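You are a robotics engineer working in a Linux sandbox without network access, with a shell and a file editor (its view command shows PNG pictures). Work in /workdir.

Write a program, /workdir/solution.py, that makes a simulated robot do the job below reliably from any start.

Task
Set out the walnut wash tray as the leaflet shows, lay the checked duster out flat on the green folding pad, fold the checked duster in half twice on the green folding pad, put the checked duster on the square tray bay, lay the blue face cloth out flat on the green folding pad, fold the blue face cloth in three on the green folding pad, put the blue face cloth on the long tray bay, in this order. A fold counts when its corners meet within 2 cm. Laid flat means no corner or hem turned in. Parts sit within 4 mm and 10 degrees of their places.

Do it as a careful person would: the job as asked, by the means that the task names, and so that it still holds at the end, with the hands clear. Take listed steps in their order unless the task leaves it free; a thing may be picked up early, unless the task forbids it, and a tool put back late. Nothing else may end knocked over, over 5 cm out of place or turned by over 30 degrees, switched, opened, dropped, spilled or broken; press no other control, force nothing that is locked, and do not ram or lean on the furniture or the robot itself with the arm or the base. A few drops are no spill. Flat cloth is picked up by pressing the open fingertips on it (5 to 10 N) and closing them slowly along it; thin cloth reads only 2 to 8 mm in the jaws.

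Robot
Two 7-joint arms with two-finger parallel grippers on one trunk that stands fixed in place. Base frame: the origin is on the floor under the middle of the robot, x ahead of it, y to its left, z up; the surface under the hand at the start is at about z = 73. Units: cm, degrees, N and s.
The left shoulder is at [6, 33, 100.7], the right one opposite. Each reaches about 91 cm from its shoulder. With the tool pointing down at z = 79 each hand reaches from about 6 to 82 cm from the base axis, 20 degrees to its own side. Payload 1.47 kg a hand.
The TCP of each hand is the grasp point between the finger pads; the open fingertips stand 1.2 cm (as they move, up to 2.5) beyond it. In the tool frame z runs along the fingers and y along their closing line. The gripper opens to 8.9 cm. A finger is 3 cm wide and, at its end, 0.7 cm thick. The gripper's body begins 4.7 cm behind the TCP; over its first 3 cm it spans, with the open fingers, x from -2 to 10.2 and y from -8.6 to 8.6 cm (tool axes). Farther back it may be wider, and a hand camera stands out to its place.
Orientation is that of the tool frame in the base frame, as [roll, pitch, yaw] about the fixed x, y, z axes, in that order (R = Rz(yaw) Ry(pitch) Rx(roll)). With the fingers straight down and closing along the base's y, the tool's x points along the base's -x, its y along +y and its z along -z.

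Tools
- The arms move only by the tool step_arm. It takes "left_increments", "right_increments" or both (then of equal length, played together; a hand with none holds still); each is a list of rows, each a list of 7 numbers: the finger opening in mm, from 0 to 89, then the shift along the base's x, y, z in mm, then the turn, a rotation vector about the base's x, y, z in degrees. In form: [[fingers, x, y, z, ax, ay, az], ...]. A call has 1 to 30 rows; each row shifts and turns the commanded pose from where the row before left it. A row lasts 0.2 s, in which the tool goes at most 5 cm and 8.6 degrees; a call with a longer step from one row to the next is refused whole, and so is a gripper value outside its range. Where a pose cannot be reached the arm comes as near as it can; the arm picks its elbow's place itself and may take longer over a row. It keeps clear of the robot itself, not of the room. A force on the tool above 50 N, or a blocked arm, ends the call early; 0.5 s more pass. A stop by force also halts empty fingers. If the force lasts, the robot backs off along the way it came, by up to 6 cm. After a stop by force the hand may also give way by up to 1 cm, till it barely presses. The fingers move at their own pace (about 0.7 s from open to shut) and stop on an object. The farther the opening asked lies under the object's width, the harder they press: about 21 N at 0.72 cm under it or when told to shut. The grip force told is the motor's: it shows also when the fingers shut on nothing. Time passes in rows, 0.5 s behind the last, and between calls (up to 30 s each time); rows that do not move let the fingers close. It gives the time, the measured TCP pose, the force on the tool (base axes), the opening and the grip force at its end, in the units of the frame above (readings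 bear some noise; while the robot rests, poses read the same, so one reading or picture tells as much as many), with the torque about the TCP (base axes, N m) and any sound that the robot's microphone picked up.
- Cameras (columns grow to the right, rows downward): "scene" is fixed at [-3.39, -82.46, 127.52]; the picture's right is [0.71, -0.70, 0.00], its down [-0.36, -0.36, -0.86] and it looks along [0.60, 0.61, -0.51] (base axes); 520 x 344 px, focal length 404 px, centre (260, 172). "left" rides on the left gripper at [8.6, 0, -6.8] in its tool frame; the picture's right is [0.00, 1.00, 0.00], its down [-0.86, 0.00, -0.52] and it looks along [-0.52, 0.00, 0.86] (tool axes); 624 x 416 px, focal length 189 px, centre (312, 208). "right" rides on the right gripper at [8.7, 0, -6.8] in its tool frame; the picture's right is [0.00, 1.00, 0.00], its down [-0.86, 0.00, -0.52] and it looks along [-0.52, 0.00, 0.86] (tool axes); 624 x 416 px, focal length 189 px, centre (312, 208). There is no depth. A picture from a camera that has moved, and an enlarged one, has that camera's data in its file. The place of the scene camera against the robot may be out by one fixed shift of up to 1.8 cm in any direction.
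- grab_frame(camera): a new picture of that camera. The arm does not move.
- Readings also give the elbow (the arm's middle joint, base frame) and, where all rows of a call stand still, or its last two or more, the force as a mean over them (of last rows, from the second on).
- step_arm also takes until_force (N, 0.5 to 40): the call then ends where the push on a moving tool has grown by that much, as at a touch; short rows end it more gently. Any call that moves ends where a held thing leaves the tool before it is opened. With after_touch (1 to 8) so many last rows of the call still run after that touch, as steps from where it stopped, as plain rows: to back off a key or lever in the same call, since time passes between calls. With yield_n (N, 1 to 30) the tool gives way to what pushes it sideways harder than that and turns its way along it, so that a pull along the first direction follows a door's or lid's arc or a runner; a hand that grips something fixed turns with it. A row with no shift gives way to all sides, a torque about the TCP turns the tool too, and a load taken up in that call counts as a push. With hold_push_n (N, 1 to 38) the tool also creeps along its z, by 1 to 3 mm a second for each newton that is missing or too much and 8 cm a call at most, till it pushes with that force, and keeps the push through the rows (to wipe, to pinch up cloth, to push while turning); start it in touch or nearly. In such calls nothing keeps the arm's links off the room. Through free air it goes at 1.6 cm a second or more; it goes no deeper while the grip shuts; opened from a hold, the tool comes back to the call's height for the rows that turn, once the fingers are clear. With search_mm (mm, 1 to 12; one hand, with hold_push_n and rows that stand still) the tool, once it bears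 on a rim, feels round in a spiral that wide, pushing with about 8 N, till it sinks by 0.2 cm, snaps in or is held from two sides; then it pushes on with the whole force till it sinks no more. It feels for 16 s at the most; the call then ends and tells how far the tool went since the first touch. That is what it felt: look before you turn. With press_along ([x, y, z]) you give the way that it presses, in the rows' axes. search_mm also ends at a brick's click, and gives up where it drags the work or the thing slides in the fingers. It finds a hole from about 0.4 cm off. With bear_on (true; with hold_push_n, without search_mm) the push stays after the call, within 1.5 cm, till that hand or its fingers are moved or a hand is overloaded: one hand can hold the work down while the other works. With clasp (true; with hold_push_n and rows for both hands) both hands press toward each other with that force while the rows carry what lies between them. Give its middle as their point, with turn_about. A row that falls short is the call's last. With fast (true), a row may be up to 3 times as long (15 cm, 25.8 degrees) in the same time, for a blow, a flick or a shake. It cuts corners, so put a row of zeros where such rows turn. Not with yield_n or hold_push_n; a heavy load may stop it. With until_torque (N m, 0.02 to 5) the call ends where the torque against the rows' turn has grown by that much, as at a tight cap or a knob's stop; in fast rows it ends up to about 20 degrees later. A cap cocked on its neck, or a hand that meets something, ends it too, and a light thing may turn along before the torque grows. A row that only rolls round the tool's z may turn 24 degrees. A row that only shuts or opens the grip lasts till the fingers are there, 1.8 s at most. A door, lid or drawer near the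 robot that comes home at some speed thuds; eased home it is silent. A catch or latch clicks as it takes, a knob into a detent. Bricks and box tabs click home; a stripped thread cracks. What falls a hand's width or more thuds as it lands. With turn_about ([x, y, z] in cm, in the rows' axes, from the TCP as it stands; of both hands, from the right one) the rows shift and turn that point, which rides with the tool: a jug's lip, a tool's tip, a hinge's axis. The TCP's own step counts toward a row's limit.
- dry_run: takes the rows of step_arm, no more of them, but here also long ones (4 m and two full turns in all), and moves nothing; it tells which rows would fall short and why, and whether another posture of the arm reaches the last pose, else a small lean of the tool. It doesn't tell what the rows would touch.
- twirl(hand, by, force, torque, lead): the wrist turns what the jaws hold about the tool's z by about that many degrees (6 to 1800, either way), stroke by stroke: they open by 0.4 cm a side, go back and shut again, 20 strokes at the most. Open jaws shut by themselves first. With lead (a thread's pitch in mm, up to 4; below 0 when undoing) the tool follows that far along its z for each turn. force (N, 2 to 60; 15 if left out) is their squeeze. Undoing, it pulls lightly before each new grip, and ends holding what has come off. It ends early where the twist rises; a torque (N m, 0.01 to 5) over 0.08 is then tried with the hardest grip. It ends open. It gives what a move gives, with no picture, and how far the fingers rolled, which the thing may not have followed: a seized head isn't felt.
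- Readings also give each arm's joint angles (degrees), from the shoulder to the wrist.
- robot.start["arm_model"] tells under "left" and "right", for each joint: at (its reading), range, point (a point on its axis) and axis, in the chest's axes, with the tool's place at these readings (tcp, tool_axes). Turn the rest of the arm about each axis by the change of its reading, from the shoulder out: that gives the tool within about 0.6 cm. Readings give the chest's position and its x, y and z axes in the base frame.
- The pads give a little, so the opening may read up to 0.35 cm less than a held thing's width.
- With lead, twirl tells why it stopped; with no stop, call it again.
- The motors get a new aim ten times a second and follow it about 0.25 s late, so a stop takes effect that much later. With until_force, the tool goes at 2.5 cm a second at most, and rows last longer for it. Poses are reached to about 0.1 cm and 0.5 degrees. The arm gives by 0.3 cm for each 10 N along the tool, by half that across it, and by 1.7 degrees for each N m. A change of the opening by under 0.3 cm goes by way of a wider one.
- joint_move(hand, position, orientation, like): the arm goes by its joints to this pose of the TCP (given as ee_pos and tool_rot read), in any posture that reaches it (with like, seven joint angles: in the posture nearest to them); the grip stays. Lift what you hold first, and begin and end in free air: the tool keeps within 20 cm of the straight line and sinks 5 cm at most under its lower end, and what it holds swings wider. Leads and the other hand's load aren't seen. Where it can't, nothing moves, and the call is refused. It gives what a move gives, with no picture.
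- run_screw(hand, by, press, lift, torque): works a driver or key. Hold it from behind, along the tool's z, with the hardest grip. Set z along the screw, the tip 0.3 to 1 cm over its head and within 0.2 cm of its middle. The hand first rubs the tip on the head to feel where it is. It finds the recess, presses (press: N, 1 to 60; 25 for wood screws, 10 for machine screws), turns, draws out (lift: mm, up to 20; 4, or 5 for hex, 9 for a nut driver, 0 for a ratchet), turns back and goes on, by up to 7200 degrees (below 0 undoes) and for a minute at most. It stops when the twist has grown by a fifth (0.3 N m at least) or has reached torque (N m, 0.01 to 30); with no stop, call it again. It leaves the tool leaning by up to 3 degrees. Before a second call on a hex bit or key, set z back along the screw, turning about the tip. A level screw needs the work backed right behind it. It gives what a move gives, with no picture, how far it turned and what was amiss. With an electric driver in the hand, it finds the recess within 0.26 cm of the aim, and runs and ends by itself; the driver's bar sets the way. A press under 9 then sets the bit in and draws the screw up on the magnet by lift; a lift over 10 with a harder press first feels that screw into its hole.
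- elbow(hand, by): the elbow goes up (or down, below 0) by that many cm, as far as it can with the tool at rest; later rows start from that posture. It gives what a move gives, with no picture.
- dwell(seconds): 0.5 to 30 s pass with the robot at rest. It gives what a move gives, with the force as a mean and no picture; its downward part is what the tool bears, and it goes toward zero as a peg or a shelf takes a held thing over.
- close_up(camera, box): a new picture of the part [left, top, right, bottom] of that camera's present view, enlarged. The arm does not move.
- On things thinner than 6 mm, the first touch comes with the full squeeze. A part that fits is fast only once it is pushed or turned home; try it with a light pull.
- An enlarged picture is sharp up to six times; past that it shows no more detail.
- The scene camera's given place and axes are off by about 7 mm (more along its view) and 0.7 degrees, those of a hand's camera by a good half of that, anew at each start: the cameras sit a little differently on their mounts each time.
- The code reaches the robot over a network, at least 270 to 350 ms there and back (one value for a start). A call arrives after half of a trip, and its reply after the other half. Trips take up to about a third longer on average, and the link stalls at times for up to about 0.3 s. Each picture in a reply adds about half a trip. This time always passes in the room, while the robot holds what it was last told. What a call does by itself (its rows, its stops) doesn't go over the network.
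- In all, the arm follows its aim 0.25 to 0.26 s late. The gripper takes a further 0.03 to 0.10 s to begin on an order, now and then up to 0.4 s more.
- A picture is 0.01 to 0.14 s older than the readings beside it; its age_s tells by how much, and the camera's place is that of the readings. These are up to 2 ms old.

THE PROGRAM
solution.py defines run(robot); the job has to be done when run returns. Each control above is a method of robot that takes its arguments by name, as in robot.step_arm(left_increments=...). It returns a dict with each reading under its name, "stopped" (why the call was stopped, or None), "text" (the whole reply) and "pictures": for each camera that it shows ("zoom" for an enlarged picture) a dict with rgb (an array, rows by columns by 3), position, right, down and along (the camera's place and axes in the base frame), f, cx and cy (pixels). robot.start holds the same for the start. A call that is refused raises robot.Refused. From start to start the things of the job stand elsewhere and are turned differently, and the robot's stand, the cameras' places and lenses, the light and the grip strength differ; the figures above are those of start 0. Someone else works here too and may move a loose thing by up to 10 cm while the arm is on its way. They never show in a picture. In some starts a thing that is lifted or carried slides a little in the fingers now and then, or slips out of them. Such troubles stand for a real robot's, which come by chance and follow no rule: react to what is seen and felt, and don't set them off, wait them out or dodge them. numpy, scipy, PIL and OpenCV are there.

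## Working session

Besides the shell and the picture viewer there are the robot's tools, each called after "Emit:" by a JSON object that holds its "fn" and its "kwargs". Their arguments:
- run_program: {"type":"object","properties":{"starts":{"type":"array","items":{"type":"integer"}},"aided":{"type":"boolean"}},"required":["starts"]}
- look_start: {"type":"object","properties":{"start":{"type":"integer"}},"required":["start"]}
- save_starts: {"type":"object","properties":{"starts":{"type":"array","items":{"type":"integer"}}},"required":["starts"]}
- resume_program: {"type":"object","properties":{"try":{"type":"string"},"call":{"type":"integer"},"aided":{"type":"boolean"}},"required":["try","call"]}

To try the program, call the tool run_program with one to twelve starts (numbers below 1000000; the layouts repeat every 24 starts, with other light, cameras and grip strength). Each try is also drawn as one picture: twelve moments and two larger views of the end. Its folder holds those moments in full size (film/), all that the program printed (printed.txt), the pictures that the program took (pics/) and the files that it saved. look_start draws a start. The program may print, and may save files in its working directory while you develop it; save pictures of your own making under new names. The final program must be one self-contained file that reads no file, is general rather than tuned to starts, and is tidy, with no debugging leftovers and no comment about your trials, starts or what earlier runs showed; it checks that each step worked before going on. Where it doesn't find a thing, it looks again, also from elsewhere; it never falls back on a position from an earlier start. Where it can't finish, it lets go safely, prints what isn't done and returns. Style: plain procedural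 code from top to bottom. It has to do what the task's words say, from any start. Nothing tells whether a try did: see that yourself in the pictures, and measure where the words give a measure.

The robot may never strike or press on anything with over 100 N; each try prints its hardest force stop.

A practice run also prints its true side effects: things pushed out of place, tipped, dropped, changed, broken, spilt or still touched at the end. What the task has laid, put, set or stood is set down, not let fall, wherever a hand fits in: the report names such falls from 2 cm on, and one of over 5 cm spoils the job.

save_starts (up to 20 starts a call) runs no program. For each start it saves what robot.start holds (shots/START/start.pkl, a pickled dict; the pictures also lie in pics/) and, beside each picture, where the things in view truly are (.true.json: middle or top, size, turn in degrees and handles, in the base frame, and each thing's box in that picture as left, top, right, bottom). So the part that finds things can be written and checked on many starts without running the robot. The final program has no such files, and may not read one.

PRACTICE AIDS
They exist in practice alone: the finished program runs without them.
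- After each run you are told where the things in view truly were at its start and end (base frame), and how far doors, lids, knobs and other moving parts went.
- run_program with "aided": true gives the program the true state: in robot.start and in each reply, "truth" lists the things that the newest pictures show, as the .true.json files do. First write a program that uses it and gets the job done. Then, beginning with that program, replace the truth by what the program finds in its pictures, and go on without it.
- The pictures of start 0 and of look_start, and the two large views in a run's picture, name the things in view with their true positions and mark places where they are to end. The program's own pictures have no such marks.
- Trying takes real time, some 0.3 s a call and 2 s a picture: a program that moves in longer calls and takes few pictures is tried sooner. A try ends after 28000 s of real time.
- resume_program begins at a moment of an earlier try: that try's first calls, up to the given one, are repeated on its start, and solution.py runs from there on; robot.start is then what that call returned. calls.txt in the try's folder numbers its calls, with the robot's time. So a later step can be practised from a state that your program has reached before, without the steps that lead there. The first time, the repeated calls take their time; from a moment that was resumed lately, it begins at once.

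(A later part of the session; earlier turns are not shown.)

View /workdir/dev/m.png

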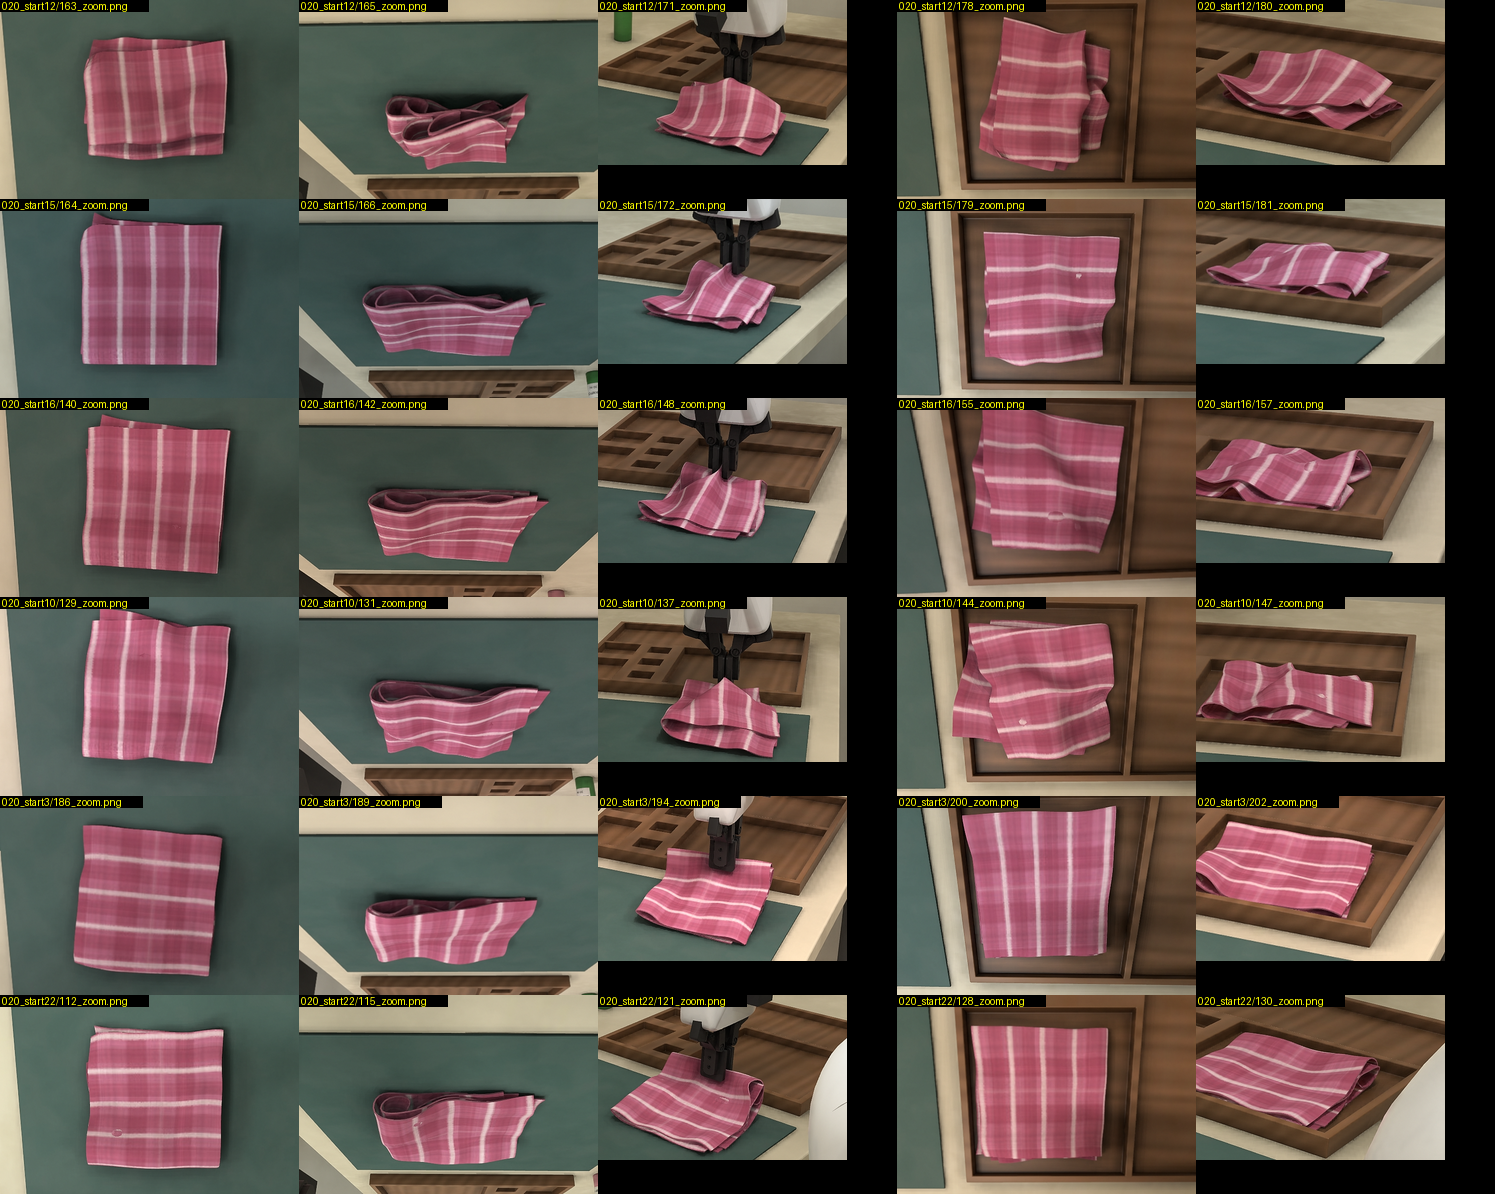

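```bash
cd /workdir; wc -l src/*.py; cat src/a_base.py
```

```text
   459 src/a_base.py
   556 src/b_tray.py
   678 src/c_cloth.py
   116 src/x_exp1.py
    39 src/x_exp2.py
    39 src/x_exp3.py
    48 src/x_exp4.py
    44 src/x_exp5.py
    54 src/x_exp6.py
    48 src/x_exp7.py
     8 src/x_grip.py
    25 src/x_noise.py
    11 src/x_tray.py
  2125 total
import itertools
import math
import re
from collections import namedtuple
import time, pickle  # DEV

import cv2
import numpy as np
from scipy.ndimage import gaussian_filter1d, map_coordinates
from scipy.optimize import least_squares
from scipy.spatial.transform import Rotation

# Lengths are in cm, angles in degrees, jaw openings in mm.
HANDS = ('left', 'right')
SIDE = {'left': 1, 'right': -1}
OTHER = {'left': 'right', 'right': 'left'}
OUTWARD = {'left': 270, 'right': 90}        # yaw at which a hand's camera is on its outer side
FINGERS_DOWN = np.diag([-1.0, 1.0, -1.0])
CAMERA_PLACE = np.array([8.6, 0.0, -6.8])   # in the tool frame
TIP = 2.5                                   # the fingertips stand this far beyond the TCP
SHORTEST, LONGEST = 19.0, 62.5              # the arm's stretch from shoulder to wrist
TABLE_Z = 73.0
PAD_Z = 73.3
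PAD_HALF = 17.0
PAD_COLOUR = np.array([72.0, 88.0, 80.0])   # every picture is balanced so that the pad has this colour
UP = np.array([0.0, 0.0, 1.0])
AHEAD, LEFT = np.eye(2)

state = {}


class Trouble(Exception):
    """A step did not work."""


def log(*a):  # DEV
    open('log.txt', 'a').write(f"{state['reading']['clock']:.0f}s #{state['npic']} " + ' '.join(str(np.round(x, 2).tolist()) if isinstance(x, (np.ndarray, float)) else str(x) for x in a) + '\n')  # DEV
def tell(tag):  # DEV
    r = state['reading']; log(f"[{tag}] rt={time.time()-state['t0']:.0f} L{r['left_ee_pos']} w{r['left_width']} R{r['right_ee_pos']} w{r['right_width']}")  # DEV
def truth(name):  # DEV
    t = state.get('truth', {}).get(name); return np.array([*t['centre'], t['yaw'], t['tilt']]) if t and 'centre' in t else np.zeros(5)  # DEV
# ---------------------------------------------------------------- geometry

def unit(v):
    return np.asarray(v, float) / max(np.linalg.norm(v), 1e-9)


def norm(v):
    return float(np.linalg.norm(v))


def cross(a, b):
    return a[..., 0] * b[..., 1] - a[..., 1] * b[..., 0]


def left_of(v):
    return np.array([-v[1], v[0]])


def heading(v):
    return math.degrees(math.atan2(v[1], v[0]))


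def direction(angle):
    return np.array([math.cos(math.radians(angle)), math.sin(math.radians(angle))])


def at(xy, z):
    return np.array([xy[0], xy[1], z], float)


def nearest_turn(angle, to, period):
    return to + (angle - to + period / 2) % period - period / 2


# ---------------------------------------------------------------- moving the arms
# An attitude is (yaw, lean x, lean y): the tool is turned by the yaw, which is counted on
# through the wrist's range, and its fingertips are then swung towards the lean's direction.

def tool_axes(attitude):
    lean = Rotation.from_rotvec([attitude[2], -attitude[1], 0], degrees=True)
    return (lean * Rotation.from_euler('z', attitude[0], degrees=True)).as_matrix() @ FINGERS_DOWN


def keep(reply):
    if 'left_ee_pos' in reply:
        state['reading'] = reply
    state['replies'].append({k: v for k, v in reply.items() if k != 'pictures'})  # DEV
    state.setdefault('truth', {}).update({t['name']: t for t in reply.get('truth') or []})  # DEV
    state['npic'] += len(reply.get('pictures') or {})  # DEV
    return reply


def place(hand):
    return np.array(state['reading'][hand + '_ee_pos'], float)


def axes(hand):
    return Rotation.from_euler('xyz', state['reading'][hand + '_tool_rot'], degrees=True).as_matrix()


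def jaws(hand):
    return state['reading'][hand + '_width']


def bearing(hand, point):
    return heading(np.asarray(point)[:2] - state['shoulder'][hand][:2])


def attitude_of(hand):
    """The measured attitude, with the yaw that the wrist's last joint tells."""
    fingers = axes(hand)[:, 2]
    lean = unit(fingers[:2]) * math.degrees(math.acos(np.clip(-fingers[2], -1, 1)))
    turned = Rotation.from_rotvec([-lean[1], lean[0], 0], degrees=True).as_matrix() @ axes(hand) @ FINGERS_DOWN
    wrist = bearing(hand, place(hand)) + 180 + SIDE[hand] * state['reading'][hand + '_joint angles'][6]
    return np.array([nearest_turn(heading(turned[:, 0]), wrist, 360), *lean])


def begin(robot):
    state.clear()
    state.update(robot=robot, reading=robot.start)
    state.update(t0=time.time(), replies=[], npic=0); keep(robot.start)  # DEV
    model, chest = robot.start['arm_model'], np.array(robot.start['chest position'])
    state['shoulder'] = {hand: chest + model[hand]['point'][0] for hand in HANDS}
    state['attitude'] = {hand: attitude_of(hand) for hand in HANDS}
    state['grip'] = {hand: 89 for hand in HANDS}
    state['aim'] = {hand: place(hand) for hand in HANDS}
    state['mount'] = {hand: np.zeros(7) for hand in HANDS}
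    state['gain'] = {hand: np.ones(3) for hand in HANDS}


def stretch(hand, point, attitude):
    """How far the wrist is from the shoulder."""
    fingers = tool_axes(attitude)[:, 2]
    wrist = np.asarray(point) - 24.7 * fingers - state['shoulder'][hand]
    along = wrist @ fingers
    return math.hypot(along, norm(wrist - along * fingers) - 7.6)


def in_reach(hand, point, attitude):
    return SHORTEST < stretch(hand, point, attitude) < LONGEST


def in_range(hand, point, yaw):
    """Whether the wrist can be turned to the yaw there."""
    return abs(yaw - bearing(hand, point) - 180) < 165


def leaned_to_reach(hand, point, attitude):
    """The attitude, leaned away from the shoulder or towards it as far as the point needs."""
    away = np.r_[0, direction(bearing(hand, point))] * (1 if stretch(hand, point, attitude) > 40 else -1)
    for lean in range(0, 80, 2):
        if in_reach(hand, point, attitude + lean * away):
            return attitude + lean * away
    return attitude


def goal(point=None, yaw=None, lean=None, grip=None):
    """Where a hand is to go; what is left out stays as it is."""
    return point, yaw, lean, grip


def waypoints(legs, hands):
    """One pose and opening for each row. A leg maps hands to goals, and may give
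    'step' (cm a row), 'rows' (the least number) and 'ease' (the jaws move along with the rows)."""
    now = {h: np.r_[aim(h), state['attitude'][h], state['grip'][h]] for h in hands}
    points = []
    for leg in legs:
        ends, count = {}, leg.get('rows', 1)
        for h in hands:
            end = now[h].copy()
            for part, value in zip((slice(0, 3), 3, slice(4, 6), 6), leg.get(h, goal())):
                if value is not None:
                    end[part] = value
            end[3:6] = leaned_to_reach(h, end[:3], end[3:6])
            turn = norm(end[3:6] - now[h][3:6])
            count = max(count, math.ceil(norm(end[:3] - now[h][:3]) / leg.get('step', 4.5)), math.ceil(turn / 8))
            ends[h] = end
        for i in range(1, count + 1):
            points.append({h: now[h] + (ends[h] - now[h]) * i / count for h in hands})
            if not leg.get('ease'):
                for h in hands:
                    points[-1][h][6] = ends[h][6]
        now = ends
    return points


def aim(hand):
    """The commanded place, which the measured one scatters about by a millimetre."""
    off = state['aim'][hand] - place(hand)
    return place(hand) + 0.7 * off * (abs(off) < 0.25)


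def increments(points, hands):
    """The rows that lead through the waypoints, and the waypoint that each row belongs to."""
    now = {h: (aim(h), axes(h)) for h in hands}
    rows, owners = {h: [] for h in hands}, []
    for i, point in enumerate(points):
        steps = {}
        for h in hands:
            after = point[h][:3], tool_axes(point[h][3:6])
            turn = Rotation.from_matrix(after[1] @ now[h][1].T).as_rotvec(degrees=True)
            steps[h], now[h] = np.r_[10 * (after[0] - now[h][0]), turn], after
        parts = max(1, *(math.ceil(max(norm(s[:3]) / 49.5, norm(s[3:]) / 8.55)) for s in steps.values()))
        for h in hands:
            rows[h] += [[float(np.clip(point[h][6], 0, 89)), *(steps[h] / parts).tolist()]] * parts
        owners += [i] * parts
    return {h + '_increments': rows[h][:30] for h in hands}, owners[:31]


def move(*legs, **options):
    """Runs the legs. Returns True if a touch that was asked for ended them."""
    hands = [h for h in HANDS if any(h in leg for leg in legs)]
    points = waypoints(legs, hands)
    while points:
        rows, owners = increments(points, hands)
        reply = keep(state['robot'].step_arm(**rows, **options))
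        early = re.search(r'row (\d+)', reply['text'])
        done = min(int(early.group(1)) if early else 30, len(owners))
        last = points[owners[done - 1]]
        for h in hands:
            state['aim'][h], state['attitude'][h], state['grip'][h] = last[h][:3], last[h][3:6], last[h][6]
        stopped = reply['stopped']
        if early and not stopped: log('early', reply['text'][early.start():][:90].split('\n')[0])  # DEV
        if stopped and ('as was asked' in stopped or 'it sank' in stopped):
            return True
        if stopped and ('held' in state or 'left the tool' not in stopped):
            for h in hands:
                state['attitude'][h] = attitude_of(h)
            raise Trouble(stopped)
        points = points[owners[done - 1] + 1:] if early or done == len(owners) else points[owners[done]:]
    if 'hold_push_n' not in options:
        for h in hands:
            off = Rotation.from_matrix(axes(h) @ tool_axes(last[h][3:6]).T).magnitude()
            if norm(place(h) - last[h][:3]) > 2 or math.degrees(off) > 8:
                state['attitude'][h] = attitude_of(h)
                log('short', h, last[h], place(h), state['attitude'][h], state['reading'][h + '_joint angles'])  # DEV
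                raise Trouble('the %s hand did not get there' % h)
    return False


def tidy_posture(hand, slack=40):
    """Brings the elbow up over the line from shoulder to hand, if the arm can."""
    side, angle = SIDE[hand], bearing(hand, place(hand))
    joints = state['reading'][hand + '_joint angles']
    if abs(joints[2]) < slack and abs(joints[4]) < 90:
        return
    like = [-side * angle, 0, 0, 120, 0, 60, side * (state['attitude'][hand][0] - angle - 180)]
    try:
        keep(state['robot'].joint_move(hand=hand, position=place(hand).tolist(), like=[float(a) for a in like],
                                       orientation=list(state['reading'][hand + '_tool_rot'])))
    except state['robot'].Refused:
        return
    state['attitude'][hand] = attitude_of(hand)
    log('tidied', hand, joints, state['reading'][hand + '_joint angles'])  # DEV


def yaw_to_close_along(hand, point, closing, prefer):
    """The yaw, within the wrist's range, at which the jaws close along that direction."""
    middle = bearing(hand, point) + 180
    yaw = nearest_turn(heading(closing) + 90, prefer, 180)
    return yaw - 180 * np.sign(yaw - middle) if abs(yaw - middle) > 168 else yaw


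def park(hand):
    """A goal that keeps the hand high up and to its own side of the pad."""
    pad = state['pad']
    return goal([min(pad[0] - 5, 40), pad[1] + 33 * SIDE[hand], 104], OUTWARD[hand], (0, 0), 89)


# ---------------------------------------------------------------- cameras

def project(pic, points):
    d = np.asarray(points, float) - pic['position']
    depth = d @ pic['along']
    return np.stack([pic['cx'] + pic['f'] * (d @ pic['right']) / depth,
                     pic['cy'] + pic['f'] * (d @ pic['down']) / depth], -1)


def rays(pic, pixels):
    pixels = np.asarray(pixels, float)
    return pic['along'] + ((pixels[..., :1] - pic['cx']) * pic['right']
                           + (pixels[..., 1:] - pic['cy']) * pic['down']) / pic['f']


def on_plane(pic, pixels, z):
    d = rays(pic, pixels)
    return (pic['position'] + d * (z - pic['position'][2]) / d[..., 2:])[..., :2]


def triangulate(pics, pixels):
    a, b = np.zeros((3, 3)), np.zeros(3)
    for pic, pixel in zip(pics, pixels):
        d = unit(rays(pic, pixel))
        across = np.eye(3) - np.outer(d, d)
        a += across
        b += across @ pic['position']
    return np.linalg.solve(a, b)


def remounted(pic, mount):
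    """The picture with its camera shifted, turned and refocused by the mount's seven errors."""
    frame = np.stack([pic['right'], pic['down'], pic['along']], 1)
    right, down, along = (frame @ Rotation.from_rotvec(mount[3:6], degrees=True).as_matrix()).T
    return dict(pic, position=pic['position'] + frame @ mount[:3], right=right, down=down, along=along,
                f=pic['f'] * (1 + mount[6] / 100))


def develop(hand, pic):
    pic = dict(pic, **{key: np.array(pic[key], float) for key in ('position', 'right', 'down', 'along')})
    pic['rgb'] = (np.asarray(pic['rgb']) * state['gain'][hand]).astype(np.float32)
    return remounted(pic, state['mount'][hand])


def picture(hand):
    return develop(hand, keep(state['robot'].grab_frame(camera=hand))['pictures'][hand])


def close_up(hand, point, half):
    """An enlarged picture that takes in so many cm above and below the point."""
    frame = axes(hand)
    view = dict(position=place(hand) + frame @ CAMERA_PLACE, right=frame[:, 1], down=frame @ [-0.856, 0, -0.517],
                along=frame @ [-0.517, 0, 0.856], f=189.3, cx=312, cy=208)
    rows = min(half * view['f'] / ((np.asarray(point) - view['position']) @ view['along']), 207)
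    size = np.array([1.5 * rows, rows])
    middle = np.clip(project(view, point), size, [624, 416] - size)
    box = [int(v) for v in np.r_[middle - size, middle + size]]
    return develop(hand, keep(state['robot'].close_up(camera=hand, box=box))['pictures']['zoom'])


def viewpoint(point, height, yaw, tip=20):
    """A goal with the camera straight over the point; tip swings the fingers towards the camera's side."""
    lean = -tip * direction(yaw)
    return goal(np.asarray(point) + height * UP - tool_axes([yaw, *lean]) @ CAMERA_PLACE, yaw, lean, 89)


def sample(pic, image, points):
    """The image's values where the points appear; not a number outside the picture."""
    pixels = project(pic, points) - 0.5
    return map_coordinates(image, [pixels[..., 1], pixels[..., 0]], order=1, cval=np.nan)


def hues(pic, blur=0.8):
    """How much redder and how much bluer than green each pixel is (logarithms), and its green."""
    rgb = cv2.GaussianBlur(pic['rgb'], (0, 0), blur) + 2
    return np.log(rgb[..., 0] / rgb[..., 1]), np.log(rgb[..., 2] / rgb[..., 1]), rgb[..., 1]


def patches(mask, least):
    """The connected parts of the mask that have so many pixels, largest first."""
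    count, labels, stats, _ = cv2.connectedComponentsWithStats(mask.astype(np.uint8))
    order = 1 + np.argsort(-stats[1:, cv2.CC_STAT_AREA])
    return [labels == i for i in order if stats[i, cv2.CC_STAT_AREA] >= least]


def border(mask):
    lines = cv2.findContours(mask.astype(np.uint8), cv2.RETR_EXTERNAL, cv2.CHAIN_APPROX_NONE)[0]
    return max(lines, key=len)[:, 0] + 0.5


def all_pixels(pic):
    rows, columns = pic['rgb'].shape[:2]
    return np.stack(np.meshgrid(np.arange(columns), np.arange(rows)), -1) + 0.5


# ---------------------------------------------------------------- the pad, and the cameras' mounts

def rough_pad(pic):
    """Middle and turn of the dark green square in the picture, or None."""
    red, blue, green = hues(pic, 1.5)
    bright = (green > np.percentile(green, 70)) & (pic['rgb'].max(2) < 250)
    if not bright.any():
        return None
    red, blue, green = red - np.median(red[bright]), blue - np.median(blue[bright]), green / np.median(green[bright])
    for patch in patches((abs(red + 0.27) < 0.13) & (abs(blue - 0.05) < 0.1) & (green > 0.2) & (green < 0.7), 1500):
        middle, size, turn = cv2.minAreaRect(on_plane(pic, border(patch), PAD_Z).astype(np.float32))
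        if max(abs(size[0] - 2 * PAD_HALF), abs(size[1] - 2 * PAD_HALF)) < 4:
            return np.array([*middle, nearest_turn(turn, 0, 90)])
    return None


def pad_edges(pad):
    """Points along the pad's four edges, and their outward normals."""
    normals = np.repeat([direction(pad[2] + 90 * k) for k in range(4)], 40, 0)
    along = np.tile(np.linspace(-16, 16, 40), 4)[:, None]
    return pad[:2] + PAD_HALF * normals + along * normals[:, ::-1] * [-1, 1], normals


def pad_edge_pixels(pic, pad, reach):
    """Where the pad gives way to the table near each edge point, and at which points this is seen."""
    points, normals = pad_edges(pad)
    lines = points[:, None] + normals[:, None] * np.arange(-reach, reach, 0.04)[:, None]
    lines = np.dstack([lines, np.full(lines.shape[:2], PAD_Z)])
    red, green = sample(pic, pic['rgb'][..., 0], lines), sample(pic, pic['rgb'][..., 1], lines)
    inside, outside = red[:, :3].mean(1), red[:, -3:].mean(1)
    seen = np.nonzero((green[:, :3].mean(1) > 1.1 * inside) & (inside > 25) & (outside > 1.8 * inside)
                      & (green[:, -3:].mean(1) > 0.8 * outside))[0]
    half, red, pixels = (inside + outside)[seen] / 2, red[seen], project(pic, lines[seen])
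    row, i = np.arange(len(seen)), np.argmax(red > half[:, None], 1).clip(1)
    part = ((half - red[row, i - 1]) / np.maximum(red[row, i] - red[row, i - 1], 1e-3)).clip(0, 1)
    return pixels[row, i - 1] + (pixels[row, i] - pixels[row, i - 1]) * part[:, None], seen


def fit_mount(pics, pad):
    """The mount errors and the pad's place that best explain the pad's edges in the pictures."""
    fit = np.r_[np.zeros(7), pad, PAD_Z]
    for reach in (1.8, 0.9, 0.7):
        found = [pad_edge_pixels(remounted(pic, fit[:7]), fit[7:10], reach) for pic in pics]

        def misfit(x):
            points, normals = pad_edges(x[7:10])
            gaps = [((on_plane(remounted(pic, x[:7]), pixels, x[10]) - points[seen]) * normals[seen]).sum(1)
                    for pic, (pixels, seen) in zip(pics, found)]
            return np.r_[np.concatenate(gaps) / 0.03, x[:6] / 0.5, x[6] / 2, (x[10] - PAD_Z) / 0.1]

        result = least_squares(misfit, fit, loss='soft_l1')
        fit = result.x
    log('mount', fit, [len(s) for _, s in found], float(np.median(abs(result.fun)) * 0.03))  # DEV
    if min(len(seen) for _, seen in found) < 40 or np.median(abs(result.fun)) > 3:
        raise Trouble('the edges of the pad are not clear')
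    return fit[:7], fit[7:10]


def find_pad(hand):
    """Looks down on the table from several places until the pad shows."""
    for x, y in ((42, 0), (42, 15), (42, -15), (32, 0), (52, 0)):
        move({hand: viewpoint([x, y, PAD_Z], 38, OUTWARD[hand], 15)})
        pad = rough_pad(picture(hand))
        if pad is not None:
            return pad
    raise Trouble('the green pad was not found')


def calibrate(hand):
    """Balances the hand camera's colours on the pad, and finds its mount errors from three views of it."""
    pad, side, pics = state['pad'], SIDE[hand], []
    for shift, height, yaw, tip in (((0, 3 * side), 36, OUTWARD[hand], 15), ((8, 0), 25, 180, -5),
                                    ((0, -3 * side), 32, 360 - OUTWARD[hand], 30)):
        move({hand: viewpoint(at(pad[:2] + shift, PAD_Z), height, yaw, tip)})
        pics.append(picture(hand))
    grid = np.array([at(pad[:2] + [x, y], PAD_Z) for x in range(-10, 11, 2) for y in range(-10, 11, 2)])
    gain = PAD_COLOUR / [np.nanmedian(sample(pics[0], pics[0]['rgb'][..., k], grid)) for k in range(3)]
    pics = [dict(pic, rgb=(pic['rgb'] * gain).astype(np.float32)) for pic in pics]
    state['mount'][hand], state['pad'] = fit_mount(pics, pad)
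    state['gain'][hand] = gain


def get_ready():
    """Finds the pad and calibrates both hand cameras on it."""
    move({h: goal([38, 38 * SIDE[h], 104], lean=(0, 0), grip=89) for h in HANDS})
    move({h: goal(yaw=OUTWARD[h]) for h in HANDS})
    for hand in HANDS:
        tidy_posture(hand)
    state['pad'] = find_pad('left')
    for hand in HANDS:
        calibrate(hand)
        move({hand: park(hand)})
```

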